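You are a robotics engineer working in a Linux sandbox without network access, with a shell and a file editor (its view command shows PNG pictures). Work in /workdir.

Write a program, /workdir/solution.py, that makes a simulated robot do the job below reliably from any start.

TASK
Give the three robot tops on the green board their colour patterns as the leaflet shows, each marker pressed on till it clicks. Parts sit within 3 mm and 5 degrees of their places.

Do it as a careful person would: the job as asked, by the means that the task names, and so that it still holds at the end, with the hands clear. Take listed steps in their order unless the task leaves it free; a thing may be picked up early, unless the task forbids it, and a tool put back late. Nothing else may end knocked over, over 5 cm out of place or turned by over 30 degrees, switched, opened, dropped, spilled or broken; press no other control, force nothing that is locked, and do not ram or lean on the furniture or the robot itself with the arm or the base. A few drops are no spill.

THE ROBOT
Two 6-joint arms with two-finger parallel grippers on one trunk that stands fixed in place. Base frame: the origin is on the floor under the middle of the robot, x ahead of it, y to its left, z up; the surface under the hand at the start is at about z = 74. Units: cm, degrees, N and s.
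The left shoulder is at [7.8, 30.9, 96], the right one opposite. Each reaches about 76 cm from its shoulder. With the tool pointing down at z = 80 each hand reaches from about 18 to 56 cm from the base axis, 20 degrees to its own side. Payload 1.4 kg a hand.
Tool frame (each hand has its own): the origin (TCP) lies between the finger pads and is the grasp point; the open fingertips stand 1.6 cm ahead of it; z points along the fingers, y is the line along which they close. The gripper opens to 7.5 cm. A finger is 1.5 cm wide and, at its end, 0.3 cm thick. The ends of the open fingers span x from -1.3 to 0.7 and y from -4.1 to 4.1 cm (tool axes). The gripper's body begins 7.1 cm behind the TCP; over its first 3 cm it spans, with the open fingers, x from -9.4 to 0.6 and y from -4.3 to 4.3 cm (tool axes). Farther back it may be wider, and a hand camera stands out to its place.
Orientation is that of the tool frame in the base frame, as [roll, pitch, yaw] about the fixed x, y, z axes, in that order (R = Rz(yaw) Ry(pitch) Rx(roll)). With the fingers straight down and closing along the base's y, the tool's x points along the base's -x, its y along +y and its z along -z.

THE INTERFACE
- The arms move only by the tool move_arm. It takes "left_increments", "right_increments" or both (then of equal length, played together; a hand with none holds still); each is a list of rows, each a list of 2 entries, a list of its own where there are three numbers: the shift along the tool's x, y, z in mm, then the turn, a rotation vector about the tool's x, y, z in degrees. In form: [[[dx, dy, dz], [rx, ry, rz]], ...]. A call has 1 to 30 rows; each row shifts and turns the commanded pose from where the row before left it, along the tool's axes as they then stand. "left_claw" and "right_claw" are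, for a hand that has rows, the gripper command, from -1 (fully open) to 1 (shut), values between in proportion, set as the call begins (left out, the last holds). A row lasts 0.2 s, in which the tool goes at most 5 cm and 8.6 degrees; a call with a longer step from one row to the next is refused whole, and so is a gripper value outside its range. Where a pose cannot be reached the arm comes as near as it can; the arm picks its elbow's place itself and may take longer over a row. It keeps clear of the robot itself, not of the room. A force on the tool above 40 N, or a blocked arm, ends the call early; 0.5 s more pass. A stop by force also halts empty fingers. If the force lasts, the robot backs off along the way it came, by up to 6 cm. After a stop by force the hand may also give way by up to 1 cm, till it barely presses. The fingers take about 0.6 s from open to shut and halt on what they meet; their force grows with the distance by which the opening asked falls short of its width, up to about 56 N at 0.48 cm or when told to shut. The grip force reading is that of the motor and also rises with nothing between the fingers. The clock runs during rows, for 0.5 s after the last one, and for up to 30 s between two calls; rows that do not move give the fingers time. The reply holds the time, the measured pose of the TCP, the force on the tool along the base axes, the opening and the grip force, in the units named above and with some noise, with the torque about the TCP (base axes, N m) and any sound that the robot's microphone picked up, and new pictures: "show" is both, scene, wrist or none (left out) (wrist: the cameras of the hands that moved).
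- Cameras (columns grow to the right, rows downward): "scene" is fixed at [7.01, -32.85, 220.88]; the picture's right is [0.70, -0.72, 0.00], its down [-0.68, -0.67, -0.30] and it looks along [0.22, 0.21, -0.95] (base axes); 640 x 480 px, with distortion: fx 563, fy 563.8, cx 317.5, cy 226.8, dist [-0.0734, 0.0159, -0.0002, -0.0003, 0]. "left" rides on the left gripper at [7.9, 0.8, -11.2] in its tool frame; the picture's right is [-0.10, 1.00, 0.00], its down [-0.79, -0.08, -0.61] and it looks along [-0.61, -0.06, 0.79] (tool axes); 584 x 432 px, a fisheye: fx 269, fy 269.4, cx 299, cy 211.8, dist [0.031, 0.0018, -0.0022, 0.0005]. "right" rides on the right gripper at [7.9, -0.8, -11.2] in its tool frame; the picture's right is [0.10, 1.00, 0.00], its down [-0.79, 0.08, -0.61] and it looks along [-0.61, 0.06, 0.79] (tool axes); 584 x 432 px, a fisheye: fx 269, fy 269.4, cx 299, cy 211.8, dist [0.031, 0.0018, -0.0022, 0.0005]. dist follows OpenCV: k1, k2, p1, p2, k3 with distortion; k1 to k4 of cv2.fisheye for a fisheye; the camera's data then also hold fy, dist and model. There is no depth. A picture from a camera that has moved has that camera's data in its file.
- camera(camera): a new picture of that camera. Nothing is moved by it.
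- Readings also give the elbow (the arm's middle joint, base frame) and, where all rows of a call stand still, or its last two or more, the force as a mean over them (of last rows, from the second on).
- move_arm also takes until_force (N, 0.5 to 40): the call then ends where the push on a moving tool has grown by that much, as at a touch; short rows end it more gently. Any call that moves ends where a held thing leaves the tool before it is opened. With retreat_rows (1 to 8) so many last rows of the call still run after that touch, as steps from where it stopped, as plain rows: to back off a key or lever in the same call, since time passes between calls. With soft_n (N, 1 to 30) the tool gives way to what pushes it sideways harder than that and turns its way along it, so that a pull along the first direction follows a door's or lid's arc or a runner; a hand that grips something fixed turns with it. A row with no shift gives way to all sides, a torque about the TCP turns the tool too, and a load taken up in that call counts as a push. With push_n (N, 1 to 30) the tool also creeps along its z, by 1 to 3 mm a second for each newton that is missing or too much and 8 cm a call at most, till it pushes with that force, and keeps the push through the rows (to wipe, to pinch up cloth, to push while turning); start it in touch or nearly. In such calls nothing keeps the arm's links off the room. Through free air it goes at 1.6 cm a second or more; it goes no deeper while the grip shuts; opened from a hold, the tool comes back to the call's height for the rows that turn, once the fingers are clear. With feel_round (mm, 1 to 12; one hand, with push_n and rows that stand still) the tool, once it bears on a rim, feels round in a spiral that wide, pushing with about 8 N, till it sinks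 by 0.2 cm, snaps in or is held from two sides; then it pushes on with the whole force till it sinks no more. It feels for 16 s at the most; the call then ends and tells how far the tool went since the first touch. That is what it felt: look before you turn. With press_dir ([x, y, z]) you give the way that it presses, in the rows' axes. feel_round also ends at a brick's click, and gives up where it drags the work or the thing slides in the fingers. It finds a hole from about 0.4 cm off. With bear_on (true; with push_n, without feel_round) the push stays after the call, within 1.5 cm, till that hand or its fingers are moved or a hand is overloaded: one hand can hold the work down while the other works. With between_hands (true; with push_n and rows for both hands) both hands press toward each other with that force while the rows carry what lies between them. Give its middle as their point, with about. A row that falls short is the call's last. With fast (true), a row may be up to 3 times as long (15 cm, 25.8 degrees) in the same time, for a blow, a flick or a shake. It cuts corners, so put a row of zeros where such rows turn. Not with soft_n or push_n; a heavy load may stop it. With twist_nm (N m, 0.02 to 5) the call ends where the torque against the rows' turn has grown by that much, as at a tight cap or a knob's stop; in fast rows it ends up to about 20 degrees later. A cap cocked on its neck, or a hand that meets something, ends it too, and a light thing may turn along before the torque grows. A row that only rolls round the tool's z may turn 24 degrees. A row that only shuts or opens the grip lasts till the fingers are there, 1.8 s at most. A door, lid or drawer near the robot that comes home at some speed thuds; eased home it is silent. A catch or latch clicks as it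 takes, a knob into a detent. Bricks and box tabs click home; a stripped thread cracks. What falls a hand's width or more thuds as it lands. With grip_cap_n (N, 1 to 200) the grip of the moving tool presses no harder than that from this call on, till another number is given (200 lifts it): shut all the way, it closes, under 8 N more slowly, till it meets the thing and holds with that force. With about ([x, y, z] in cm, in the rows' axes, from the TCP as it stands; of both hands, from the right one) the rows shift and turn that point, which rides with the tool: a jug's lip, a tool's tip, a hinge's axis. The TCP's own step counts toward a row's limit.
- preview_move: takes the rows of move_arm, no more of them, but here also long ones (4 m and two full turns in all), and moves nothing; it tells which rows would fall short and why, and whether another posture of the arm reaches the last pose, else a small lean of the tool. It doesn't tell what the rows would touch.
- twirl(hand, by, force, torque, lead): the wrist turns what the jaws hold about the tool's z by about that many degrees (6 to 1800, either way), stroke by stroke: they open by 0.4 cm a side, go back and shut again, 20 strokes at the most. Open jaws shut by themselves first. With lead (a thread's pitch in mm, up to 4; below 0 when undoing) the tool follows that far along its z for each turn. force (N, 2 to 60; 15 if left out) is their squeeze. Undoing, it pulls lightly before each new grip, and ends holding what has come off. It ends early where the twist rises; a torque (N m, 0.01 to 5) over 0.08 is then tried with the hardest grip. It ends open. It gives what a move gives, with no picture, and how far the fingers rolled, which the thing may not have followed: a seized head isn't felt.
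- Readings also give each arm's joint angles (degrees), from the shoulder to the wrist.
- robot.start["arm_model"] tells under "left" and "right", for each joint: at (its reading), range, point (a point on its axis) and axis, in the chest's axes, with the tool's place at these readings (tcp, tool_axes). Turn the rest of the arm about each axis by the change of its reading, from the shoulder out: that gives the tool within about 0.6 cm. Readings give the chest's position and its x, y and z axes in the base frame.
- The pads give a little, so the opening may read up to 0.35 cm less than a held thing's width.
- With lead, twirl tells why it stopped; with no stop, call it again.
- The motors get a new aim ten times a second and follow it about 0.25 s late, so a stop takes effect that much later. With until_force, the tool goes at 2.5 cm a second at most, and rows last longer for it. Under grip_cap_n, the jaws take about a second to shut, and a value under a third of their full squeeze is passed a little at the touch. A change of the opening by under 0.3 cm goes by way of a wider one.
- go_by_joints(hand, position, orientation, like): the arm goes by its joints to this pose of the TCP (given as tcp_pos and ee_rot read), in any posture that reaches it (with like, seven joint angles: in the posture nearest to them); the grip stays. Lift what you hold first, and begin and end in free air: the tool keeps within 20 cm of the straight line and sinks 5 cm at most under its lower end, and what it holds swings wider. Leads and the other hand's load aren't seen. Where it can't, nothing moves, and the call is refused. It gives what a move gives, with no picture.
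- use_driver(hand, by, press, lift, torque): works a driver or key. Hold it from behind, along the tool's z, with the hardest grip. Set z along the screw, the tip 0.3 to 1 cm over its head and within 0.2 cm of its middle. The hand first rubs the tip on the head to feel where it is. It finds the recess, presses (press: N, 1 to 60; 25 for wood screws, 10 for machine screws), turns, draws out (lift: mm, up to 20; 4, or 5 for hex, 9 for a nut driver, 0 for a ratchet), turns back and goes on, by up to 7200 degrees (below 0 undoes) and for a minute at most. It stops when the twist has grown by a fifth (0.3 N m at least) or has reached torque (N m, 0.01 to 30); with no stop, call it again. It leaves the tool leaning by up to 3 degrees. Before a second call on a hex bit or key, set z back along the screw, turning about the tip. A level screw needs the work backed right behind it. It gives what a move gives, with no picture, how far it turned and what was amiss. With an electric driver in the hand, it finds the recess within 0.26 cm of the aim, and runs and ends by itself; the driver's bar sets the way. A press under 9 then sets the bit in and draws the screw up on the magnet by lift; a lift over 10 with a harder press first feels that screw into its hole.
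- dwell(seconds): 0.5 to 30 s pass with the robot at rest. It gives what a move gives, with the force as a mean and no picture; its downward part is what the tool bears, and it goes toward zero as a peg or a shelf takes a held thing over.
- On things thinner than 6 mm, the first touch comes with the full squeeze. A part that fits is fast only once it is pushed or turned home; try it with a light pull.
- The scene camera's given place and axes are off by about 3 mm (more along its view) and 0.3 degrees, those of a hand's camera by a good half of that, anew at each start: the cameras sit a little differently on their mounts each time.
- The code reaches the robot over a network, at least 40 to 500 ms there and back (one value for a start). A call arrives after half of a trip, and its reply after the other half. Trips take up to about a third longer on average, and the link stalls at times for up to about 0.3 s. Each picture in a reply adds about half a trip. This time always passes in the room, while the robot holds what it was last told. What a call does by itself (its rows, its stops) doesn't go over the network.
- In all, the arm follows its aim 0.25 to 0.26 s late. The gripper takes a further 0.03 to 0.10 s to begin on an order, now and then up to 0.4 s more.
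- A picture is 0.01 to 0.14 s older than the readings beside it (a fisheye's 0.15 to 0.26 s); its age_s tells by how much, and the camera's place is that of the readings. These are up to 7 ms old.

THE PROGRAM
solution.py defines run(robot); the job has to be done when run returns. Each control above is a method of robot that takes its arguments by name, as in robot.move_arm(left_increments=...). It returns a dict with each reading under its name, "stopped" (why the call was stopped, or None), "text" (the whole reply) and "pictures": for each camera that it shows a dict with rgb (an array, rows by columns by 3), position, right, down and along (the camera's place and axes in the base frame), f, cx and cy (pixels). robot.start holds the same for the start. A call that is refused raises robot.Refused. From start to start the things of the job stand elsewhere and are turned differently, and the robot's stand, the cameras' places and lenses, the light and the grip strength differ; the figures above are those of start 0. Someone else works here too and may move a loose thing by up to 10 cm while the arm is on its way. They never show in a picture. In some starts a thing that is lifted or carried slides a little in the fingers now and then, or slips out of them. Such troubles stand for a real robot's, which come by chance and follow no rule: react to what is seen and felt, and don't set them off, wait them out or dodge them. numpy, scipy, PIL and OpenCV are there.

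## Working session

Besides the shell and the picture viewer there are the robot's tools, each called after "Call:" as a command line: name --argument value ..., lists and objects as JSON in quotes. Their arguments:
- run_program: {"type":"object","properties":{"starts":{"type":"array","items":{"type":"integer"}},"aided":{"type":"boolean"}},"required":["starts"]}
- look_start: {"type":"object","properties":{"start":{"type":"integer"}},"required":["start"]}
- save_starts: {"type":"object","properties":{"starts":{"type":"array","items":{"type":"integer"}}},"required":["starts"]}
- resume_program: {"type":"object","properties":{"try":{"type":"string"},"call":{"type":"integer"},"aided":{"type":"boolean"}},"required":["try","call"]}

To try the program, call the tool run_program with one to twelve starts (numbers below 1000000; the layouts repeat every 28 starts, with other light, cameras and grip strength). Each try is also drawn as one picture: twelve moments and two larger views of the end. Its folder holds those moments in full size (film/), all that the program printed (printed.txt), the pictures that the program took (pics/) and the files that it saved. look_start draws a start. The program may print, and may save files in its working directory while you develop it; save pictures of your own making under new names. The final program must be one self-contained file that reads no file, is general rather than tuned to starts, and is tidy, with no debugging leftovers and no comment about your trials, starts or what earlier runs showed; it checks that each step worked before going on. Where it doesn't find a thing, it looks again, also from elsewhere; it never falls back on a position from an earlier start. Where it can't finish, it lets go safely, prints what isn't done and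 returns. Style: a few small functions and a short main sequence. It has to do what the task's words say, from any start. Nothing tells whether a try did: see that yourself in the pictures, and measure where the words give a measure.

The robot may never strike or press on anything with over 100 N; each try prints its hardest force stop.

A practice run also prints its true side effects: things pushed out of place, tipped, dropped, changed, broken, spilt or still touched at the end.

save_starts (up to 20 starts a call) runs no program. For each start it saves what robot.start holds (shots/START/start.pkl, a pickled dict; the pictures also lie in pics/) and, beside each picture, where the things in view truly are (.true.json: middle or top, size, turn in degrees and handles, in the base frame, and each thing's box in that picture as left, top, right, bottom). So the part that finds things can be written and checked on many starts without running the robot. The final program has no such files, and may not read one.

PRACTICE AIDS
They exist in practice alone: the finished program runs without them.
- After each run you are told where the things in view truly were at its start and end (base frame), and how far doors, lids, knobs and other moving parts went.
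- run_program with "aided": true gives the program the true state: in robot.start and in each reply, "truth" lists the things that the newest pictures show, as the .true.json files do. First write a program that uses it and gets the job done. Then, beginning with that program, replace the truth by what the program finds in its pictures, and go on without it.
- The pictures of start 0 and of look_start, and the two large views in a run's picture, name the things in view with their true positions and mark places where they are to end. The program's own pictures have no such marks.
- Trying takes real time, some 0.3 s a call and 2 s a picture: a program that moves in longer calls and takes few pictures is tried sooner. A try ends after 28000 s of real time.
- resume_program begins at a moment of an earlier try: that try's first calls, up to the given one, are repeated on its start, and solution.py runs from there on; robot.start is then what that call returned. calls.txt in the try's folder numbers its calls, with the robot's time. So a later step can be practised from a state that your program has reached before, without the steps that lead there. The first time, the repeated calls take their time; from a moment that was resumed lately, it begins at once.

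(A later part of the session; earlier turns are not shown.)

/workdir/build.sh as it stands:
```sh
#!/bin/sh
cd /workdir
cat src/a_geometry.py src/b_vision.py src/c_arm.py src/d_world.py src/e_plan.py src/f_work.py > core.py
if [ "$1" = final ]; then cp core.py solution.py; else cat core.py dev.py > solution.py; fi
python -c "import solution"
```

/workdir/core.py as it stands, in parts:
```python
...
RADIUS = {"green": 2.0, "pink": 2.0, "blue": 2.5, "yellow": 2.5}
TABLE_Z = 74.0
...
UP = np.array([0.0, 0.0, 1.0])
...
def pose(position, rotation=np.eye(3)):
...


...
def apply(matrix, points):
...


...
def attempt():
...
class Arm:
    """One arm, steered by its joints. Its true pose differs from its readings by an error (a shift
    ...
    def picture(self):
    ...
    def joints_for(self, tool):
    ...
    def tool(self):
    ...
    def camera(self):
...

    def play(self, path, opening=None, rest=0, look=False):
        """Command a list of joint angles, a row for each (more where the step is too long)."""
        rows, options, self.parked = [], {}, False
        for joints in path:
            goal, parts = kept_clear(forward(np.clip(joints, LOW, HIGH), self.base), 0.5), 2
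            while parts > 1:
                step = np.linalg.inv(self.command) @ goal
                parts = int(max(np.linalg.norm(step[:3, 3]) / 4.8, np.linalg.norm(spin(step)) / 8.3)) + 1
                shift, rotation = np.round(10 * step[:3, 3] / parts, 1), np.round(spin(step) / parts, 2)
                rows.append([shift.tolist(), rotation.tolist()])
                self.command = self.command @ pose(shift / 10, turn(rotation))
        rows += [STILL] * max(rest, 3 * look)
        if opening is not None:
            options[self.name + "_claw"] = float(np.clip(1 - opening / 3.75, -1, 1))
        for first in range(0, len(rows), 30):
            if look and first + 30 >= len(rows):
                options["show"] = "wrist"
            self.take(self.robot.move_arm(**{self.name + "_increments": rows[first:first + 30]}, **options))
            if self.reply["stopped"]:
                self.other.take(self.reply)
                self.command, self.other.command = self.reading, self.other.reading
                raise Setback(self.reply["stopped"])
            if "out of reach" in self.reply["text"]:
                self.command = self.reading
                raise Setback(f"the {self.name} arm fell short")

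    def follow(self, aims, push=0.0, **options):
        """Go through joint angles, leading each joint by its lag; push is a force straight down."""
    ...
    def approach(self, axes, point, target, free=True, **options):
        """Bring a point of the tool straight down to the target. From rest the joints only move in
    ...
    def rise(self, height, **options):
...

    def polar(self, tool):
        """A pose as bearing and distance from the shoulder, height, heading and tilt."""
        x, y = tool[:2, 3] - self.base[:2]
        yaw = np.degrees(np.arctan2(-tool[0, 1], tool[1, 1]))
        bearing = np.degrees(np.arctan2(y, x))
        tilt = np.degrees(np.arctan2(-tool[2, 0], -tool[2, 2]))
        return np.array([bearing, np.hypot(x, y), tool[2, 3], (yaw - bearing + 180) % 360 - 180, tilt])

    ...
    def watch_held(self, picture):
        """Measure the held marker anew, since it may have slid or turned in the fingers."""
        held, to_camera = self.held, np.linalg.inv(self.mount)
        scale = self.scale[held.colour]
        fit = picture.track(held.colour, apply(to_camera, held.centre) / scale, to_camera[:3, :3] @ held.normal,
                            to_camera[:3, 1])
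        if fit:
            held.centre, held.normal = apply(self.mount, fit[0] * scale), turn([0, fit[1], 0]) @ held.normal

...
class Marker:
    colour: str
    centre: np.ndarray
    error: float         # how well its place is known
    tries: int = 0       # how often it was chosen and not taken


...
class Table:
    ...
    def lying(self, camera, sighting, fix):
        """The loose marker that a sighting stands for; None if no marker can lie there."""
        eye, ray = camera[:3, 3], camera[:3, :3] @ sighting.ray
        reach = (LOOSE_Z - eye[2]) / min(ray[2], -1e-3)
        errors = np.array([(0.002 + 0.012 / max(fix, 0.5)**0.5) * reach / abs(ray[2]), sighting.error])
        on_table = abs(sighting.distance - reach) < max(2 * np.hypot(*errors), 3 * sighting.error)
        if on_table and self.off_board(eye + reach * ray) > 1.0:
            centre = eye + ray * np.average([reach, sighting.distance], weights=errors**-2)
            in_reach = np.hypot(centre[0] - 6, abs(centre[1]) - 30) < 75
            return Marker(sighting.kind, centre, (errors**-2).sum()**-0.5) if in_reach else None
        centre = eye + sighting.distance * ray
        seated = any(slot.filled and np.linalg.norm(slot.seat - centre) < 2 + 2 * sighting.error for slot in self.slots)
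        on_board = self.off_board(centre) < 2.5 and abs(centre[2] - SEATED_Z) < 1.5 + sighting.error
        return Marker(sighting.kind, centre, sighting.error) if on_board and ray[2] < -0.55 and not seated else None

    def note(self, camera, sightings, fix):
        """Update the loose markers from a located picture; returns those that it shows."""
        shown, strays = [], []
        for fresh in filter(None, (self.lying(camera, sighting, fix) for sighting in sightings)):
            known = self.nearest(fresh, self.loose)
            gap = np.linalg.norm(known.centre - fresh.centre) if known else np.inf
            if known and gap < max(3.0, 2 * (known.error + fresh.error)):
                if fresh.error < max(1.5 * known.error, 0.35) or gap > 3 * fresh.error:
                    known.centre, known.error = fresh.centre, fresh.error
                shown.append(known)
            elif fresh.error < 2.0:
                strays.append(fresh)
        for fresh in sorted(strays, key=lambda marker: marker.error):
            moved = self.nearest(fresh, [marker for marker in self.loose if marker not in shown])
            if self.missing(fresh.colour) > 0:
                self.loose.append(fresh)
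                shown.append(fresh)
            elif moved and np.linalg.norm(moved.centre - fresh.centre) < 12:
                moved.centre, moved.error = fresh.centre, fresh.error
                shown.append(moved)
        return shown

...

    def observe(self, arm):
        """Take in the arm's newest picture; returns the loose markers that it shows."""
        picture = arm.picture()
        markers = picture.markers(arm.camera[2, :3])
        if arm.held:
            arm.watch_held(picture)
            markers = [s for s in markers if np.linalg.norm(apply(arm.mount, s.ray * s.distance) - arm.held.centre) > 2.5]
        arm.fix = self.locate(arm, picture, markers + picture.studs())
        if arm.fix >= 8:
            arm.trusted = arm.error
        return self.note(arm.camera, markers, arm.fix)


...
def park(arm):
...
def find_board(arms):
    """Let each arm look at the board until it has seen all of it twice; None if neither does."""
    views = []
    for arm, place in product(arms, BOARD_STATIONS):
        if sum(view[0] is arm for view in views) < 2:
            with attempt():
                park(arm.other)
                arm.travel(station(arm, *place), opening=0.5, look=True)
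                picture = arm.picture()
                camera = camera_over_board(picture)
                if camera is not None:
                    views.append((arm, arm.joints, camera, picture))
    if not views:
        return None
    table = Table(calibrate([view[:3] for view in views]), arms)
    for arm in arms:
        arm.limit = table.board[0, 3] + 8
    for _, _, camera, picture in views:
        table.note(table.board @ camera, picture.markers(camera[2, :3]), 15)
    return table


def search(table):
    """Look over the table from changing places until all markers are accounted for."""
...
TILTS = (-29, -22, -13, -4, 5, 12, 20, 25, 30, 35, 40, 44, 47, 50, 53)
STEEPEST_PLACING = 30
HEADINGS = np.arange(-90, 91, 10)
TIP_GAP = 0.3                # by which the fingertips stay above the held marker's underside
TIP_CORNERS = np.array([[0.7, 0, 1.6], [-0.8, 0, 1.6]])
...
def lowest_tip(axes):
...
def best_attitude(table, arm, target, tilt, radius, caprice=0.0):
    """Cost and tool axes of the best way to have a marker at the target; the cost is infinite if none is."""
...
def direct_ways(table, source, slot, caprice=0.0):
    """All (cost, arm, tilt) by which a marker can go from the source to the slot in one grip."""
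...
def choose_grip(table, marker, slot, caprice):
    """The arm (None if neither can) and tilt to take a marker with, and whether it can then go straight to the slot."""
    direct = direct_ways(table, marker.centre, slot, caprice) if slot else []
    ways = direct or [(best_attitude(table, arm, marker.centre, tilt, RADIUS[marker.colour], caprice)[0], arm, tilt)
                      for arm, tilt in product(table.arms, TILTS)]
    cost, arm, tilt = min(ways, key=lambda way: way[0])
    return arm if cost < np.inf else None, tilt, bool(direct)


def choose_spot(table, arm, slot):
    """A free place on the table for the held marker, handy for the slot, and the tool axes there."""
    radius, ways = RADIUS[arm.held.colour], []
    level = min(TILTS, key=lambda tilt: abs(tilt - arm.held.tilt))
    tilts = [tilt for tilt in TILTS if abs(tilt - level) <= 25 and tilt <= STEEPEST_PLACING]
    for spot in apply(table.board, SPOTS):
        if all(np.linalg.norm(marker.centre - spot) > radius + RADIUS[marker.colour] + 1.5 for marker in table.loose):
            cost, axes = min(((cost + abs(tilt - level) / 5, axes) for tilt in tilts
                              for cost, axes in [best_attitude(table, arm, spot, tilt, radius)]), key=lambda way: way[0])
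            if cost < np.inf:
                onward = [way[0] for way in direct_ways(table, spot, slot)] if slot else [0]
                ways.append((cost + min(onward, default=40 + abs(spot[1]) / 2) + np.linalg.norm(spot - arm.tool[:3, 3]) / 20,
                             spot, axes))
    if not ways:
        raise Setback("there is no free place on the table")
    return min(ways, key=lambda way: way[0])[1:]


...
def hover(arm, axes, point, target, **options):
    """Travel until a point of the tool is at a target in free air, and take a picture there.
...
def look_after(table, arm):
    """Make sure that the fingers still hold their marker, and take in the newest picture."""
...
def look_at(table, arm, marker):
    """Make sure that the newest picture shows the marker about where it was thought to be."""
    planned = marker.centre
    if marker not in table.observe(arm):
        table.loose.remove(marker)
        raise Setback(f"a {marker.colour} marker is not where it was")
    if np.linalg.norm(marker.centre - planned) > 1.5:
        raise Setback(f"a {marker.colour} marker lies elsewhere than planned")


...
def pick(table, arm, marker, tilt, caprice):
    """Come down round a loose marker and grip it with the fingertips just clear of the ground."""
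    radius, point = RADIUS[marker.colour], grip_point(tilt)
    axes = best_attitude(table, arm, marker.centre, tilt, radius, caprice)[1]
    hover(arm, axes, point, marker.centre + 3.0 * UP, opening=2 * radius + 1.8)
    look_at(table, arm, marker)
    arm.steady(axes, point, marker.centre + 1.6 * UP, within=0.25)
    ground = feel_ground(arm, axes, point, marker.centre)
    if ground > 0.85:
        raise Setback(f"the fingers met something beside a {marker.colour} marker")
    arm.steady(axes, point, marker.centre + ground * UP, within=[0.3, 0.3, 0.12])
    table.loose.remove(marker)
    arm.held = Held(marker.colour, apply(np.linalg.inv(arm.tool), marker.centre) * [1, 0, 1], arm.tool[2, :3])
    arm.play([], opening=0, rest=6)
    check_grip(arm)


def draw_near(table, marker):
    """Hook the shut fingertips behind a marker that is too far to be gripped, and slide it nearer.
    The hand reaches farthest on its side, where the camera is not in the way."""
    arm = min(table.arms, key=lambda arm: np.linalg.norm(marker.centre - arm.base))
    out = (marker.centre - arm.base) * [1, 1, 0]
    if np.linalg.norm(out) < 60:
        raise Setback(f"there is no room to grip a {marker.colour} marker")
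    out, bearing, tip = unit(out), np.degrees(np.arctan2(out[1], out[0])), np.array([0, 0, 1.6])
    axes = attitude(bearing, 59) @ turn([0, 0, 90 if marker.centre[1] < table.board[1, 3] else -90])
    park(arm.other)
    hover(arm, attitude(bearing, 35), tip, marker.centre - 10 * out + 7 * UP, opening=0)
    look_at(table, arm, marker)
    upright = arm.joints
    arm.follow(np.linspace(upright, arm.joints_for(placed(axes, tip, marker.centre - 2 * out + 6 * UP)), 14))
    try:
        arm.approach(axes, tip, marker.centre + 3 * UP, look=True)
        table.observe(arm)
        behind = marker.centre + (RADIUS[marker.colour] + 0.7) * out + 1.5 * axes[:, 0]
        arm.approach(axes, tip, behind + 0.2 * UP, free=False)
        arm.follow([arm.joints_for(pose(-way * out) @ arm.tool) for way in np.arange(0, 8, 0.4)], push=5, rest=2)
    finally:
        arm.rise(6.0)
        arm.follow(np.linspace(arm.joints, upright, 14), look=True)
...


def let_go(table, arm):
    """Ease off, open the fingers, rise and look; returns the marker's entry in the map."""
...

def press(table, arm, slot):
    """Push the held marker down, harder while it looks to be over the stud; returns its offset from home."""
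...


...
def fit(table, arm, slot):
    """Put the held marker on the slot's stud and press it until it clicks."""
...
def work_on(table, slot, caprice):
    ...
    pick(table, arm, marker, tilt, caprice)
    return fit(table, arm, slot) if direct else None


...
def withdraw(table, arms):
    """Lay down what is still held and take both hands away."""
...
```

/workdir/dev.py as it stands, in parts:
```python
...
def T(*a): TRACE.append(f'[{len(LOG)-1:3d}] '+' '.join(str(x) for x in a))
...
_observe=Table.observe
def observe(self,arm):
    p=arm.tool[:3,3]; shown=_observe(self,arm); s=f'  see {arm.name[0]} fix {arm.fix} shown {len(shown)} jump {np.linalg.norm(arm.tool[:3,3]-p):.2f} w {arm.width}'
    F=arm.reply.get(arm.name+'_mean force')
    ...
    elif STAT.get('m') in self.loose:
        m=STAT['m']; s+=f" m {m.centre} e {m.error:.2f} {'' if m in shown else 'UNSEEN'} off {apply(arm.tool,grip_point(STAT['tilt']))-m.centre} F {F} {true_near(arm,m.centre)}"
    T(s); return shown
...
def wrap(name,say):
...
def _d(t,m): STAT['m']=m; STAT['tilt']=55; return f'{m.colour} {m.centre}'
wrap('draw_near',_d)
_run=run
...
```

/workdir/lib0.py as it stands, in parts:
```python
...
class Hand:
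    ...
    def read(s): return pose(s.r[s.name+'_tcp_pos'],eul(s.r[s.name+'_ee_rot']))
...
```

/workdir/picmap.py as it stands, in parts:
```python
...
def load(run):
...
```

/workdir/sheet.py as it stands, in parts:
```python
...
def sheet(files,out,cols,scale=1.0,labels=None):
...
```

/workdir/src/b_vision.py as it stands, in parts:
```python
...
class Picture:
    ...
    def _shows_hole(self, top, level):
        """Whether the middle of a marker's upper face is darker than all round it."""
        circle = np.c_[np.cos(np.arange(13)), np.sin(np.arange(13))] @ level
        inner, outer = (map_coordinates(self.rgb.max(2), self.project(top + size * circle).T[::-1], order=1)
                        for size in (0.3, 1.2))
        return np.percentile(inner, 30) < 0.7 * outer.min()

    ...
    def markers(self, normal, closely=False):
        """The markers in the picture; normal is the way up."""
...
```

```bash
cd /workdir && python - <<'E'
def sub(f,a,b):
    s=open(f).read(); assert s.count(a)==1,(f,a,s.count(a)); open(f,'w').write(s.replace(a,b))
f='src/b_vision.py'
sub(f,"np.c_[np.cos(np.arange(13)), np.sin(np.arange(13))]","np.c_[np.cos(np.arange(44)), np.sin(np.arange(44))]")
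sub(f,"return np.percentile(inner, 30) < 0.7 * outer.min()","return 0.1 * outer.min() < np.percentile(inner, 30) < 0.7 * outer.min()")
f='src/c_arm.py'
sub(f,"def play(self, path, opening=None, rest=0, look=False):","def play(self, path, opening=None, rest=0, look=False, **options):")
sub(f,"rows, options, self.parked = [], {}, False","rows, self.parked = [], False")
f='src/d_world.py'
sub(f,"    error: float         # how well its place is known\n","    error: float         # how well its place is known\n    flipped: bool = False\n")
sub(f,"return Marker(sighting.kind, centre, (errors**-2).sum()**-0.5) if in_reach else None","return Marker(sighting.kind, centre, (errors**-2).sum()**-0.5, sighting.hole) if in_reach else None")
sub(f,"return Marker(sighting.kind, centre, sighting.error) if on_board and ray[2] < -0.55 and not seated else None",
 "stray = on_board and ray[2] < -0.55 and not seated\n        return Marker(sighting.kind, centre, sighting.error, sighting.hole) if stray else None")
sub(f,"known.centre, known.error = fresh.centre, fresh.error","known.centre, known.error, known.flipped = fresh.centre, fresh.error, fresh.flipped")
sub(f,"def observe(self, arm):","def observe(self, arm, closely=False):")
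sub(f,"markers = picture.markers(arm.camera[2, :3])","markers = picture.markers(arm.camera[2, :3], closely)")
sub(f,"""opening=0.5, look=True)
        table.observe(arm)
""","""opening=0.5, look=True)
        table.observe(arm, closely=True)
""")
f='src/e_plan.py'
sub(f,"STEEPEST_PLACING = 30\n","STEEPEST_PLACING = 30\nTURNING_TILTS = (47, -29)    # gripped at the first, a marker stands on its rim at the second\n")
sub(f,"""    direct = direct_ways(table, marker.centre, slot, caprice) if slot else []
    ways = direct or [(best_attitude(table, arm, marker.centre, tilt, RADIUS[marker.colour], caprice)[0], arm, tilt)
                      for arm, tilt in product(table.arms, TILTS)]
""","""    direct = direct_ways(table, marker.centre, slot, caprice) if slot and not marker.flipped else []
    ways = direct or [(best_attitude(table, arm, marker.centre, tilt, RADIUS[marker.colour], caprice)[0]
                       - 50 * (slot is not None and marker.flipped and tilt == TURNING_TILTS[0]), arm, tilt)
                      for arm, tilt in product(table.arms, TILTS)]
""")
sub(f,'''def choose_spot(table, arm, slot):''','''def choose_spot(table, arm, slot, tilts=None):''')
sub(f,"tilts = [tilt for tilt in TILTS if abs","tilts = tilts or [tilt for tilt in TILTS if abs")
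f='src/f_work.py'
sub(f,"if marker not in table.observe(arm):","if marker not in table.observe(arm) and marker not in table.observe(arm, closely=True):")
sub(f,"opening=2 * radius + 1.8)","opening=2 * radius + 1.8, grip_cap_n=200)")
sub(f,'''def press(table''','''def turn_over(table, arm):
    """Stand the held marker on its rim, and draw it along in a light grip so that it tips over."""
    spot, axes = choose_spot(table, arm, None, TURNING_TILTS[1:])
    ahead = np.cross(axes[:, 1], UP)
    hover(arm, axes, arm.held.centre, spot - 4 * ahead + 4.5 * UP)
    look_after(table, arm)
    arm.approach(axes, arm.held.centre, spot - 4 * ahead + (RADIUS[arm.held.colour] - 0.6) * UP, free=False)
    arm.play([], rest=4, grip_cap_n=SQ[0], look=True)
    table.observe(arm)
    arm.follow([arm.joints_for(pose(way * (ahead - 0.3 * UP)) @ arm.tool) for way in np.arange(0, 4.5, 0.3)], push=SQ[1], rest=2, look=True)
    table.observe(arm)
    let_go(table, arm)


def press(table''')
sub(f,"""    return fit(table, arm, slot) if direct else None
""","""    if marker.flipped and tilt == TURNING_TILTS[0]:
        turn_over(table, arm)
    elif direct and not marker.flipped:
        fit(table, arm, slot)
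""")
s=open('dev.py').read()
s=s.replace("def observe(self,arm):\n    p=arm.tool[:3,3]; shown=_observe(self,arm);","def observe(self,arm,closely=False):\n    p=arm.tool[:3,3]; shown=_observe(self,arm,closely);")
s=s.replace("e {m.error:.2f} {","e {m.error:.2f} {'FLIPPED' if m.flipped else ''}{")
s=s.replace("wrap('draw_near',_d)","wrap('draw_near',_d); wrap('turn_over',lambda *a:'')")
open('dev.py','w').write(s)
E
cat > x6.py <<'E'

SQ=[4,2]
def run(robot):
    arms = [Arm(robot, "left"), Arm(robot, "right")]
    arms[0].other, arms[1].other = arms[::-1]
    table = find_board(arms); search(table)
    ms=sorted([m for m in table.loose if 40<m.centre[0]<64],key=lambda m:-m.centre[1])[:4]
    for m,sq in zip(ms,([4,2],[8,4],[2,1],[200,6])):
        SQ[:]=sq; T('SQ',sq)
        with attempt():
            m.flipped=True; arm,tilt,_=choose_grip(table,m,table.slots[0],0); park(arm.other); pick(table,arm,m,tilt,0); turn_over(table,arm)
            STAT['m']=table.loose[-1]; table.observe(arm)
    withdraw(table, arms)
E
./build.sh; cat core.py x6.py dev.py > solution.py && python -c "import solution" && echo ok
```

```text
ok
```

Call:
run_program --starts '[0,9]' --aided true

```text
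start 0: the program ran to its end; ended at 189 s after 58 calls; force stops 0; side effects: none; picture: runs/025_start0/film.png
truly, at the start (base frame, cm): team marker middle [53.2, -42.1, 74.5], turned -161.0 degrees; number marker middle [56.9, 24.0, 74.5], turned -93.0 degrees; number marker middle [37.5, -26.9, 74.5], turned 98.0 degrees; number marker middle [59.7, 32.0, 74.5], turned 24.0 degrees; number marker middle [45.4, -41.8, 74.5], turned -48.0 degrees; team marker middle [35.6, -8.8, 74.5], turned -75.0 degrees; number marker middle [32.1, 5.9, 74.5], turned -42.0 degrees; number marker middle [37.5, -43.5, 74.5], turned 116.0 degrees; number marker middle [62.6, 7.8, 74.5], turned -57.0 degrees; number marker middle [39.2, 33.2, 74.5], turned -177.0 degrees; team marker middle [34.2, 16.6, 74.5], turned 41.0 degrees; number marker middle [36.8, -19.5, 74.5], turned -27.0 degrees; number marker middle [32.1, -57.7, 74.5], turned 1.0 degrees; number marker middle [47.2, 22.2, 74.5], turned -76.0 degrees; number marker middle [66.0, -39.0, 74.5], turned 48.0 degrees
truly, at the end (base frame, cm): team marker middle [53.2, -42.1, 74.5], turned -161.0 degrees; number marker middle [36.5, 23.0, 74.5], turned -72.0 degrees; number marker middle [37.5, -26.9, 74.5], turned 98.0 degrees; number marker middle [29.7, 27.5, 76.0], turned 74.0 degrees; number marker middle [45.4, -41.8, 74.5], turned -48.0 degrees; team marker middle [35.6, -8.8, 74.5], turned -75.0 degrees; number marker middle [32.1, 5.9, 74.5], turned -42.0 degrees; number marker middle [37.5, -43.5, 74.5], turned 116.0 degrees; number marker middle [62.6, 7.8, 74.5], turned -57.0 degrees; number marker middle [39.2, 33.2, 74.5], turned -177.0 degrees; team marker middle [34.2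, 16.6, 74.5], turned 41.0 degrees; number marker middle [36.8, -19.5, 74.5], turned -27.0 degrees; number marker middle [32.1, -57.7, 74.5], turned 1.0 degrees; number marker middle [33.8, 26.4, 76.0], turned -55.0 degrees; number marker middle [66.0, -39.0, 74.5], turned 48.0 degrees
Setback: a pink marker is not where it was.
{'search': 1, 'pick': 4, 'turn_over': 3, 'let_go': 3} real 253 pics 25

start 9: the program ran to its end; ended at 212 s after 70 calls; force stops 0; side effects: none; picture: runs/025_start9/film.png
truly, at the start (base frame, cm): team marker middle [31.1, -20.9, 74.5], turned -136.0 degrees; number marker middle [54.6, 35.2, 74.5], turned 158.0 degrees; number marker middle [55.7, -40.2, 74.5], turned -98.0 degrees; number marker middle [57.0, 11.8, 74.5], turned -127.0 degrees; number marker middle [58.0, -20.8, 74.5], turned 154.0 degrees; team marker middle [29.9, -0.1, 74.5], turned -9.0 degrees; number marker middle [25.8, 16.0, 74.5], turned 126.0 degrees; number marker middle [46.3, -32.2, 74.5], turned -105.0 degrees; number marker middle [47.2, 31.4, 74.5], turned -115.0 degrees; number marker middle [24.9, 7.0, 74.5], turned 78.0 degrees; team marker middle [26.4, 36.1, 74.5], turned 121.0 degrees; number marker middle [28.7, -9.1, 74.5], turned -96.0 degrees; number marker middle [36.2, -42.2, 74.5], turned 58.0 degrees; number marker middle [35.2, 32.8, 74.5], turned 109.0 degrees; number marker middle [27.5, -31.6, 74.5], turned -146.0 degrees
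truly, at the end (base frame, cm): team marker middle [31.1, -20.9, 74.5], turned -136.0 degrees; number marker middle [30.1, 28.8, 74.5], turned 42.0 degrees; number marker middle [55.7, -40.2, 74.5], turned -98.0 degrees; number marker middle [44.9, 33.9, 74.5], turned 15.0 degrees; number marker middle [24.3, -16.1, 76.0], turned 147.0 degrees; team marker middle [29.9, -0.1, 74.5], turned -9.0 degrees; number marker middle [25.8, 16.0, 74.5], turned 126.0 degrees; number marker middle [46.3, -32.2, 74.5], turned -105.0 degrees; number marker middle [35.1, 40.4, 76.0], turned -123.0 degrees; number marker middle [24.9, 7.0, 74.5], turned 78.0 degrees; team marker middle [26.4, 36.1, 74.5], turned 121.0 degrees; number marker middle [28.7, -9.1, 74.5], turned -96.0 degrees; number marker middle [36.2, -42.2, 74.5], turned 58.0 degrees; number marker middle [35.2, 32.8, 74.5], turned 109.0 degrees; number marker middle [27.5, -31.6, 74.5], turned -146.0 degrees
{'search': 1, 'pick': 4, 'turn_over': 4, 'let_go': 4} real 287 pics 25
```

```bash
cd /workdir && for s in 0 9; do python tr.py 025_start$s | awk '/SQ/{print} /turn_over/{f=1} /pick|PRINT/{f=0} f' | grep -v "appr free\|let_go\|turn_over" | sed 's/ fix [0-9]* shown [0-9]* jump [0-9.]*//; s/sc 1.000//' | cut -c1-170; done
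```

```text
[10] SQ [4, 2]
[19] see l w 3.84 held [0.32 -0.18 1.73] t 47.0  off [27.43 28.69 79.27] F [-3.56, 0.26, 1.67] true [27.7, 27.9, 79.2] 74
[20] appr TOUCH z 75.90 miss [0.1 -0.04 0.2] F [-3.54, 0.11, 2.91]
[21] see l w 3.92 held [0.38 -0.17 1.61] t 47.0  off [26.73 28.89 76.18] F [-3.64, 0.1, 2.87] true [27.1, 27.9, 76.0] 75
[22] see l w 3.92 held [-0.04 -0.34 2.17] t 55.7  off [29.47 27.97 75.32] F [-6.06, 1.87, 3.88] true [29.7, 27.3, 76.0] 93
[25] see l w 5.44
[25] see l w 5.44 m [29.47 27.97 75.32] e 1.00 UNSEEN off [-0.22 0.43 4.52] F [-0.05, -0.02, -2.17] true [29.7, 27.5, 76.0] 90
[25] SQ [8, 4]
[25] SQ [8, 4]
[33] see l w 3.88 held [0.56 -0.18 1.62] t 47.0  off [32.34 21.33 79.15] F [-4.9, -0.59, 1.51] true [32.6, 20.5, 79.1] 75
[34] appr TOUCH z 75.90 miss [0.14 -0. 0.17] F [-4.34, 0.02, 2.93]
[35] see l w 3.96 held [0.58 -0.17 1.57] t 47.0  off [31.96 21.34 76.1] F [-4.04, -0.07, 2.65] true [32.3, 20.5, 76.1] 76
[36] see l w 3.91 held [13.96 1.43 -12.91] t -156.9  off [30.57 22.07 94.05] F [-5.17, -1.56, 2.32] true [29.7, 27.5, 76.0] 90
[39] see l w 5.41
[39] see l w 5.41 m [30.57 22.07 94.05] e 1.00 UNSEEN off [4.11 1.7 -15.76] F [0.0, -0.18, -1.86] true [29.7, 27.5, 76.0] 90
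[39] SQ [2, 1]
[39] SQ [2, 1]
[49] see l w 3.88 held [1.42 -0.28 0.27] t 56.6  off [31.85 25.34 80.65] F [-4.22, -1.17, 1.29] true [32.2, 24.7, 78.9] 75
[50] appr TOUCH z 75.90 miss [-0.28 -0.23 1.82] F [-2.22, 1.03, 8.68]
[51] see l w 3.94 held [1.52 -0.28 0.11] t 56.6  off [31.52 25.11 77.68] F [-1.89, 0.64, 7.08] true [31.8, 24.4, 76.0] 78
[52] see l w 3.92 held [1.5 -0.6 2.29] t 60.9  off [33.3 25.87 75.74] F [-5.76, -2.09, 4.28] true [34.3, 26.1, 76.0] 98
[55] see l w 5.44
[55] see l w 5.44 m [33.3 25.87 75.74] e 1.00 UNSEEN off [0.36 1.19 3.78] F [0.09, 0.22, -1.85] true [33.8, 26.4, 76.0] 90
[55] SQ [200, 6]
[55] SQ [200, 6]
[6] SQ [4, 2]
[16] see l w 3.88 held [0.41 -0.02 1.47] t 46.9  off [27.35 27.62 79.28] F [-3.84, -0.8, 1.52] true [27.2, 27.7, 79.3] 74
[17] appr TOUCH z 75.90 miss [0.18 0.01 0.13] F [-3.65, -0.63, 3.27]
[18] see l w 3.95 held [0.4 -0.02 1.5] t 46.9  off [26.86 27.65 76.04] F [-3.32, -0.36, 3.07] true [26.7, 27.8, 76.1] 76
[19] see l w 3.97 held [0.47 0.03 1.08] t 10.6  off [30.4 28.76 75.85] F [-4.33, -1.31, 2.94] true [30.1, 28.7, 75.6] 142
[22] see l w 5.44
[22] see l w 5.44 m [30.27 28.67 74.51] e 0.09 FLIPPED off [-0.2 0.05 4.69] F [-0.56, -0.37, -2.02] true [30.1, 28.8, 74.5] 180
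[22] SQ [8, 4]
[22] SQ [8, 4]
[30] see l w 3.86 held [0.3 -0.05 1.85] t 46.9  off [33.59 41.97 78.87] F [-4.44, -0.5, 1.45] true [33.5, 42.0, 79.2] 75
[31] appr TOUCH z 75.90 miss [-0.02 -0.01 0.01] F [-4.7, -0.87, 1.64]
[32] see l w 3.92 held [0.24 -0.08 1.98] t 46.9  off [33.56 42.03 75.89] F [-4.55, -0.69, 1.38] true [33.5, 42.0, 76.1] 75
[33] see l w 3.92 held [-0.2 -0.32 2.73] t 56.1  off [35.14 40.36 74.74] F [-6.75, 1.49, 4.33] true [35.2, 40.6, 76.0] 91
[36] see l w 5.43
[36] see l w 5.43 m [35.14 40.36 74.74] e 1.00 UNSEEN off [0.25 0.18 5.16] F [1.15, 0.22, -2.27] true [35.1, 40.4, 76.0] 90
[36] SQ [2, 1]
[36] SQ [2, 1]
[45] see l w 3.82 held [0.04 -0.06 2.09] t 47.0  off [44.17 29.8 78.03] F [-5.27, -2.42, 1.19] true [43.9, 29.9, 78.1] 75
[46] appr TOUCH z 75.90 miss [0.07 -0. 0.05] F [-5.29, -1.93, 1.49]
[47] see l w 3.88 held [0.22 -0.01 1.72] t 49.0  off [44.06 30.08 76.41] F [-4.68, -1.93, 1.73] true [43.9, 30.2, 76.0] 76
[48] see l w 3.89 held [0.22 -0.01 1.72] t 49.0  off [45.09 33.92 75.33] F [-5.99, -3.56, 1.68] true [44.8, 33.6, 75.3] 155
[51] see l w 5.41
[51] see l w 5.41 m [45.17 33.82 74.56] e 0.13 FLIPPED off [-0.28 -0.15 4.71] F [-0.33, -0.49, -1.94] true [44.9, 33.9, 74.5] 180
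[51] SQ [200, 6]
[51] SQ [200, 6]
[63] see r w 3.87 held [0.32 0.09 1.59] t 46.9  off [24.46 -18.51 78.73] F [-2.14, -3.0, 1.35] true [24.0, -18.4, 78.9] 74
[64] appr TOUCH z 75.90 miss [0.04 -0.04 -0.02] F [-2.75, -2.92, 2.55]
[65] see r w 3.87 held [0.39 0.1 1.44] t 46.9  off [24.05 -18.47 76.05] F [-2.91, -3.19, 2.56] true [23.6, -18.3, 76.1] 75
[66] see r w 3.87 held [0.37 0.1 1.47] t 46.9  off [25.02 -16.82 76.03] F [-3.45, -5.45, 4.76] true [24.7, -16.7, 76.0] 81
[69] see r w 5.34
[69] see r w 5.34 m [25.02 -16.82 76.03] e 1.00 UNSEEN off [-0. -0.05 3.55] F [0.16, -0.45, -1.98] true [24.3, -16.1, 76.0] 90
```

```bash
cd /workdir && python - <<'E'
def sub(f,a,b):
    s=open(f).read(); assert s.count(a)==1,(f,a,s.count(a)); open(f,'w').write(s.replace(a,b))
f='src/f_work.py'
s=open(f).read()
old=s[s.index('def turn_over('):s.index('def press(table')]
new='''def turn_over(table, arm):
    """Stand the held marker on its rim, draw it upright in a light grip, and tip it over with the shut fingers."""
    spot, axes = choose_spot(table, arm, None, TURNING_TILTS[1:])
    ahead, radius = np.cross(axes[:, 1], UP), RADIUS[arm.held.colour]
    hover(arm, axes, arm.held.centre, spot - 4 * ahead + 4.5 * UP)
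    look_after(table, arm)
    arm.approach(axes, arm.held.centre, spot - 4 * ahead + (radius - 0.6) * UP, free=False)
    arm.play([], rest=4, grip_cap_n=3)
    arm.slide(3 * ahead - 0.6 * UP, push=1.5)
    marker = let_go(table, arm)
    arm.approach(axes, lowest_tip(axes), (marker.centre - 3 * ahead) * [1, 1, 0] + (TABLE_Z + 1.4 * radius) * UP, opening=0)
    arm.slide(6 * ahead)
    arm.rise(4.0, look=True)
    table.observe(arm)


'''
open(f,'w').write(s.replace(old,new))
sub(f,"arm.follow([arm.joints_for(pose(-way * out) @ arm.tool) for way in np.arange(0, 8, 0.4)], push=5, rest=2)","arm.slide(-8 * out, push=5)")
f='src/c_arm.py'
sub(f,"    def polar(self","""    def slide(self, way, **options):
        parts = np.linspace(0, 1, int(np.linalg.norm(way) / 0.4))
        self.follow([self.joints_for(pose(part * way) @ self.tool) for part in parts], rest=2, **options)

    def polar(self""")
sub(f,"""        if fit:
            held.centre""","""        if fit and held.tilt < 42 and np.linalg.norm(apply(self.mount, fit[0] * scale) - held.centre) < 2:
            held.centre""")
sub(f,'"""Measure the held marker anew, since it may have slid or turned in the fingers."""','"""Measure the held marker anew (unless it is seen edge on), since it may have slid or turned in the fingers."""')
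E
cat > x6.py <<'E'

def run(robot):
    arms = [Arm(robot, "left"), Arm(robot, "right")]
    arms[0].other, arms[1].other = arms[::-1]
    table = find_board(arms); search(table)
    ms=sorted(table.loose,key=lambda m:-m.centre[1])[1::3]
    for m in ms:
        with attempt():
            m.flipped=True; arm,tilt,_=choose_grip(table,m,table.slots[0],0); park(arm.other); pick(table,arm,m,tilt,0); turn_over(table,arm)
            STAT['m']=table.loose[-1]; table.observe(arm)
    withdraw(table, arms)
E
./build.sh; cat core.py x6.py dev.py > solution.py && python -c "import solution" && echo ok
```

```text
ok
```

Call:
run_program --starts '[0,9,7]' --aided true

```text
start 0: the program ran to its end; ended at 296 s after 99 calls; force stops 0; side effects: none; picture: runs/026_start0/film.png
truly, at the start (base frame, cm): team marker middle [53.2, -42.1, 74.5], turned -161.0 degrees; number marker middle [56.9, 24.0, 74.5], turned -93.0 degrees; number marker middle [37.5, -26.9, 74.5], turned 98.0 degrees; number marker middle [59.7, 32.0, 74.5], turned 24.0 degrees; number marker middle [45.4, -41.8, 74.5], turned -48.0 degrees; team marker middle [35.6, -8.8, 74.5], turned -75.0 degrees; number marker middle [32.1, 5.9, 74.5], turned -42.0 degrees; number marker middle [37.5, -43.5, 74.5], turned 116.0 degrees; number marker middle [62.6, 7.8, 74.5], turned -57.0 degrees; number marker middle [39.2, 33.2, 74.5], turned -177.0 degrees; team marker middle [34.2, 16.6, 74.5], turned 41.0 degrees; number marker middle [36.8, -19.5, 74.5], turned -27.0 degrees; number marker middle [32.1, -57.7, 74.5], turned 1.0 degrees; number marker middle [47.2, 22.2, 74.5], turned -76.0 degrees; number marker middle [66.0, -39.0, 74.5], turned 48.0 degrees
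truly, at the end (base frame, cm): team marker middle [53.2, -42.1, 74.5], turned -161.0 degrees; number marker middle [56.9, 24.0, 74.5], turned -93.0 degrees; number marker middle [37.5, -26.9, 74.5], turned 98.0 degrees; number marker middle [36.9, 23.1, 74.5], turned 97.0 degrees; number marker middle [45.4, -41.8, 74.5], turned -48.0 degrees; team marker middle [30.6, 19.6, 74.5], turned -141.0 degrees; number marker middle [32.1, 5.9, 74.5], turned -42.0 degrees; number marker middle [30.7, -8.7, 74.5], turned 145.0 degrees; number marker middle [62.6, 7.8, 74.5], turned -57.0 degrees; number marker middle [39.2, 33.2, 74.5], turned -177.0 degrees; team marker middle [29.7, -44.4, 74.5], turned 122.0 degrees; number marker middle [36.8, -19.5, 74.5], turned -27.0 degrees; number marker middle [32.1, -57.7, 74.5], turned 1.0 degrees; number marker middle [47.2, 22.2, 74.5], turned -76.0 degrees; number marker middle [31.5, -37.4, 74.5], turned -174.0 degrees
{'search': 1, 'pick': 5, 'turn_over': 5, 'let_go': 5} real 348 pics 25

start 9: the program ran to its end; ended at 275 s after 96 calls; force stops 0; side effects: none; picture: runs/026_start9/film.png
truly, at the start (base frame, cm): team marker middle [31.1, -20.9, 74.5], turned -136.0 degrees; number marker middle [54.6, 35.2, 74.5], turned 158.0 degrees; number marker middle [55.7, -40.2, 74.5], turned -98.0 degrees; number marker middle [57.0, 11.8, 74.5], turned -127.0 degrees; number marker middle [58.0, -20.8, 74.5], turned 154.0 degrees; team marker middle [29.9, -0.1, 74.5], turned -9.0 degrees; number marker middle [25.8, 16.0, 74.5], turned 126.0 degrees; number marker middle [46.3, -32.2, 74.5], turned -105.0 degrees; number marker middle [47.2, 31.4, 74.5], turned -115.0 degrees; number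 marker middle [24.9, 7.0, 74.5], turned 78.0 degrees; team marker middle [26.4, 36.1, 74.5], turned 121.0 degrees; number marker middle [28.7, -9.1, 74.5], turned -96.0 degrees; number marker middle [36.2, -42.2, 74.5], turned 58.0 degrees; number marker middle [35.2, 32.8, 74.5], turned 109.0 degrees; number marker middle [27.5, -31.6, 74.5], turned -146.0 degrees
truly, at the end (base frame, cm): team marker middle [25.5, 25.2, 74.5], turned 171.0 degrees; number marker middle [31.9, 28.7, 74.5], turned -17.0 degrees; number marker middle [36.7, -31.4, 74.5], turned -139.0 degrees; number marker middle [57.0, 11.8, 74.5], turned -127.0 degrees; number marker middle [58.0, -20.8, 74.5], turned 154.0 degrees; team marker middle [26.4, 15.3, 74.5], turned 91.0 degrees; number marker middle [25.7, -14.7, 74.5], turned -123.0 degrees; number marker middle [46.3, -32.2, 74.5], turned -105.0 degrees; number marker middle [47.2, 31.4, 74.5], turned -115.0 degrees; number marker middle [24.9, 7.0, 74.5], turned 78.0 degrees; team marker middle [26.4, 36.1, 74.5], turned 121.0 degrees; number marker middle [28.7, -9.1, 74.5], turned -96.0 degrees; number marker middle [36.2, -42.2, 74.5], turned 58.0 degrees; number marker middle [35.2, 32.8, 74.5], turned 109.0 degrees; number marker middle [27.5, -31.6, 74.5], turned -146.0 degrees
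{'search': 1, 'pick': 5, 'turn_over': 5, 'let_go': 5} real 331 pics 25

start 7: the program ran to its end; ended at 266 s after 87 calls; force stops 0; side effects: none; picture: runs/026_start7/film.png
truly, at the start (base frame, cm): team marker middle [30.1, -37.3, 74.5], turned -160.0 degrees; number marker middle [35.7, 33.7, 74.5], turned -40.0 degrees; number marker middle [42.8, -36.7, 74.5], turned -19.0 degrees; number marker middle [52.4, 25.0, 74.5], turned 138.0 degrees; number marker middle [57.9, -38.7, 74.5], turned -66.0 degrees; team marker middle [25.0, -7.7, 74.5], turned 81.0 degrees; number marker middle [21.2, 19.5, 74.5], turned -6.0 degrees; number marker middle [52.7, -23.2, 74.5], turned -63.0 degrees; number marker middle [24.8, 3.3, 74.5], turned -125.0 degrees; number marker middle [21.4, 10.4, 74.5], turned -148.0 degrees; team marker middle [21.5, 28.9, 74.5], turned -156.0 degrees; number marker middle [53.4, -11.5, 74.5], turned -172.0 degrees; number marker middle [26.5, -46.0, 74.5], turned 139.0 degrees; number marker middle [24.6, 37.1, 74.5], turned 133.0 degrees; number marker middle [51.5, -47.8, 74.5], turned 34.0 degrees; leaflet middle [69.8, -8.7, 87.3], turned -99.0 degrees
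truly, at the end (base frame, cm): team marker middle [30.1, -37.3, 74.5], turned -160.0 degrees; number marker middle [30.4, 27.3, 74.5], turned -174.0 degrees; number marker middle [26.4, -31.4, 74.5], turned -106.0 degrees; number marker middle [52.4, 25.0, 74.5], turned 138.0 degrees; number marker middle [57.9, -38.7, 74.5], turned -66.0 degrees; team marker middle [39.8, 34.9, 74.5], turned 67.0 degrees; number marker middle [21.2, 19.5, 74.5], turned -6.0 degrees; number marker middle [52.7, -23.2, 74.5], turned -63.0 degrees; number marker middle [24.8, 3.3, 74.5], turned -125.0 degrees; number marker middle [21.4, 10.4, 74.5], turned -148.0 degrees; team marker middle [21.5, 28.9, 74.5], turned -156.0 degrees; number marker middle [53.4, -11.5, 74.5], turned -172.0 degrees; number marker middle [21.4, -39.6, 74.5], turned 41.0 degrees; number marker middle [24.6, 37.1, 74.5], turned 133.0 degrees; number marker middle [51.5, -47.8, 74.5], turned 34.0 degrees
Setback: a green marker is not where it was.
{'search': 1, 'pick': 5, 'turn_over': 4, 'let_go': 4} real 307 pics 22
```

```bash
cd /workdir && for s in 0 9 7; do python tr.py 026_start$s | grep "pick\|PRINT\|see.* m .* off \[[^]]* [4-9]\.[0-9]*\] F\|held\|!!" | sed 's/ fix [0-9]* shown [0-9]* jump [0-9.]*//; s/sc 1.000//; s/F \[[^]]*\]//' | cut -c1-150; done
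```

```text
[7] pick left green [59.31 32.83 74.48] tilt 47 t=14.6
[15] see l w 3.83 held [0.52 0. 1.69] t 47.1  off [27.38 28.95 79.23]  true [27.7, 27.9, 79.0] 74
[24] see l w 0.02 m [28.9 28.09 76.14] e 1.00 UNSEEN off [1.71 -0.36 5.28]  true [31.4, 26.2, 74.5] 180
[25] pick right blue [33.97 17.25 74.47] tilt 47 t=29.7
[33] see r w 4.85 held [0.37 0. 1.65] t 47.1  off [28.04 -42.09 78.9]  true [28.0, -42.9, 78.7] 75
[42] see r w 0.08 m [29.57 -43.61 74.53] e 0.11 FLIPPED off [1.67 -0.78 7.19]  true [29.7, -44.4, 74.5] 180
[43] pick left yellow [35.48 -7.99 74.48] tilt 47 t=79.0
[53] see l w 4.83 held [0.62 0. 1.6] t 47.3  off [29.43 22.77 79.12]  true [29.5, 21.9, 79.1] 75
[62] see l w 0.0 m [30.36 20.35 74.51] e 0.12 FLIPPED off [0.68 -1.54 7.47]  true [30.6, 19.6, 74.5] 180
[63] pick right pink [66.14 -38.17 74.45] tilt 47 t=134.8
[72] see r w 3.84 held [0.28 -0. 1.56] t 47.1  off [27.77 -35.05 78.82]  true [27.7, -36.0, 78.9] 74
[81] see r w 0.0 m [31.42 -36.64 74.52] e 0.11 off [-0.14 0.56 6.64]  true [31.5, -37.4, 74.5] 180
[81] pick right green [37.44 -42.7 74.49] tilt 47 t=243.7
[89] see r w 3.84 held [0.5 0. 1.59] t 47.5  off [28.77 -12.39 78.86]  true [29.1, -13.2, 78.9] 76
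[98] see r w 0.0 m [30.58 -7.93 74.52] e 0.10 off [0.28 -0.45 6.56]  true [30.7, -8.7, 74.5] 180
[7] pick left pink [54.93 35.33 74.47] tilt 47 t=14.4
[15] see l w 3.88 held [0.35 0. 1.54] t 47.1  off [27.52 27.67 79.07]  true [27.3, 27.7, 79.3] 75
[24] see l w 0.01 m [32.11 28.71 74.52] e 0.11 off [-0.78 0.45 7.07]  true [31.9, 28.7, 74.5] 180
[25] pick right green [26.13 15.99 74.5] tilt 47 t=29.0
[33] see r w 3.85 held [0.42 0. 1.61] t 47.2  off [24.46 -18.29 78.93]  true [24.0, -18.1, 78.7] 75
[42] see r w 0.0 m [26.03 -14.73 74.52] e 0.12 FLIPPED off [1.26 1.67 6.72]  true [25.7, -14.7, 74.5] 180
[43] pick left yellow [30.25 -0.26 74.44] tilt 47 t=77.5
[51] see l w 4.83 held [0.34 0. 1.57] t 47.0  off [24.52 20.24 79.09]  true [24.2, 20.4, 79.1] 75
[60] see l w 0.0 m [25.28 18.25 76.36] e 1.00 UNSEEN off [0.77 -1.47 5.75]  true [26.4, 15.3, 74.5] 180
[60] pick left blue [31.45 -20.98 74.48] tilt 47 t=174.1
[68] see l w 4.85 held [0.35 0. 1.49] t 47.4  off [23.9 27.77 78.93]  true [23.7, 27.9, 78.3] 75
[77] see l w 0.09 m [25.65 25.08 74.54] e 0.12 FLIPPED off [1.08 -1.46 7.7]  true [25.5, 25.2, 74.5] 180
[78] pick right green [56.19 -40.23 74.49] tilt 47 t=129.2
[86] see r w 3.88 held [0.21 -0. 1.61] t 46.8  off [34.54 -29.38 79.31]  true [34.2, -29.2, 79.2] 75
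[95] see r w 0.0 m [37.15 -31.46 74.52] e 0.11 FLIPPED off [1.43 -0.93 6.64]  true [36.7, -31.4, 74.5] 180
[7] pick left pink [35.98 33.95 74.46] tilt 47 t=11.1
[15] see l w 3.86 held [0.34 0. 1.55] t 46.8  off [28.58 34.19 79.14]  true [28.4, 33.8, 79.2] 75
[24] see l w 0.0 m [32.67 34.92 74.52] e 0.11 FLIPPED off [1.83 0.28 6.59]  true [32.4, 34.7, 74.5] 180
[25] pick right green [21.32 19.83 74.51] tilt 47 t=25.6
[28] PRINT Setback: a green marker is not where it was.
[30] pick left yellow [24.79 -7.39 74.46] tilt 47 t=79.3
[39] see l w 4.85 held [0.24 0. 1.47] t 47.1  off [37.65 31.94 79.12]  true [37.4, 31.7, 79.0] 76
[48] see l w 0.0 m [40.13 35.04 74.51] e 0.13 FLIPPED off [1.29 1.07 7.53]  true [39.8, 34.9, 74.5] 180
[49] pick right green [42.27 -36.57 74.49] tilt 47 t=100.5
[60] see r w 3.86 held [0.14 -0. 1.68] t 46.4  off [21.58 -30.4 79.08]  true [22.1, -30.4, 79.1] 75
[69] see r w 0.0 m [25.96 -31.21 74.51] e 0.11 off [-0.59 -0.47 7.06]  true [26.4, -31.4, 74.5] 180
[69] pick right pink [25.97 -45.93 74.43] tilt 47 t=211.4
[77] see r w 3.89 held [0.51 0. 1.49] t 47.3  off [17.71 -38. 79.21]  true [18.4, -38.1, 79.2] 75
[86] see r w 0.0 m [20.85 -39.36 74.52] e 0.12 FLIPPED off [1.59 -0.87 6.4]  true [21.4, -39.6, 74.5] 180
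```

```bash
cd /workdir && python - <<'E'
from picmap import *
from sheet import sheet
fs=[];ls=[]
for r,i in (('026_start0',24),('026_start0',81),('026_start0',98),('026_start9',24),('026_start9',60),('026_start7',69)):
    L,M=load(r); i=min(M,key=lambda k:abs(k-i)); fs.append(M[i][1]); ls.append(f'{r[4:]}:{i}')
sheet(fs,'tmp/s.png',3,0.75,ls)
E
```

```text
(no output)
```

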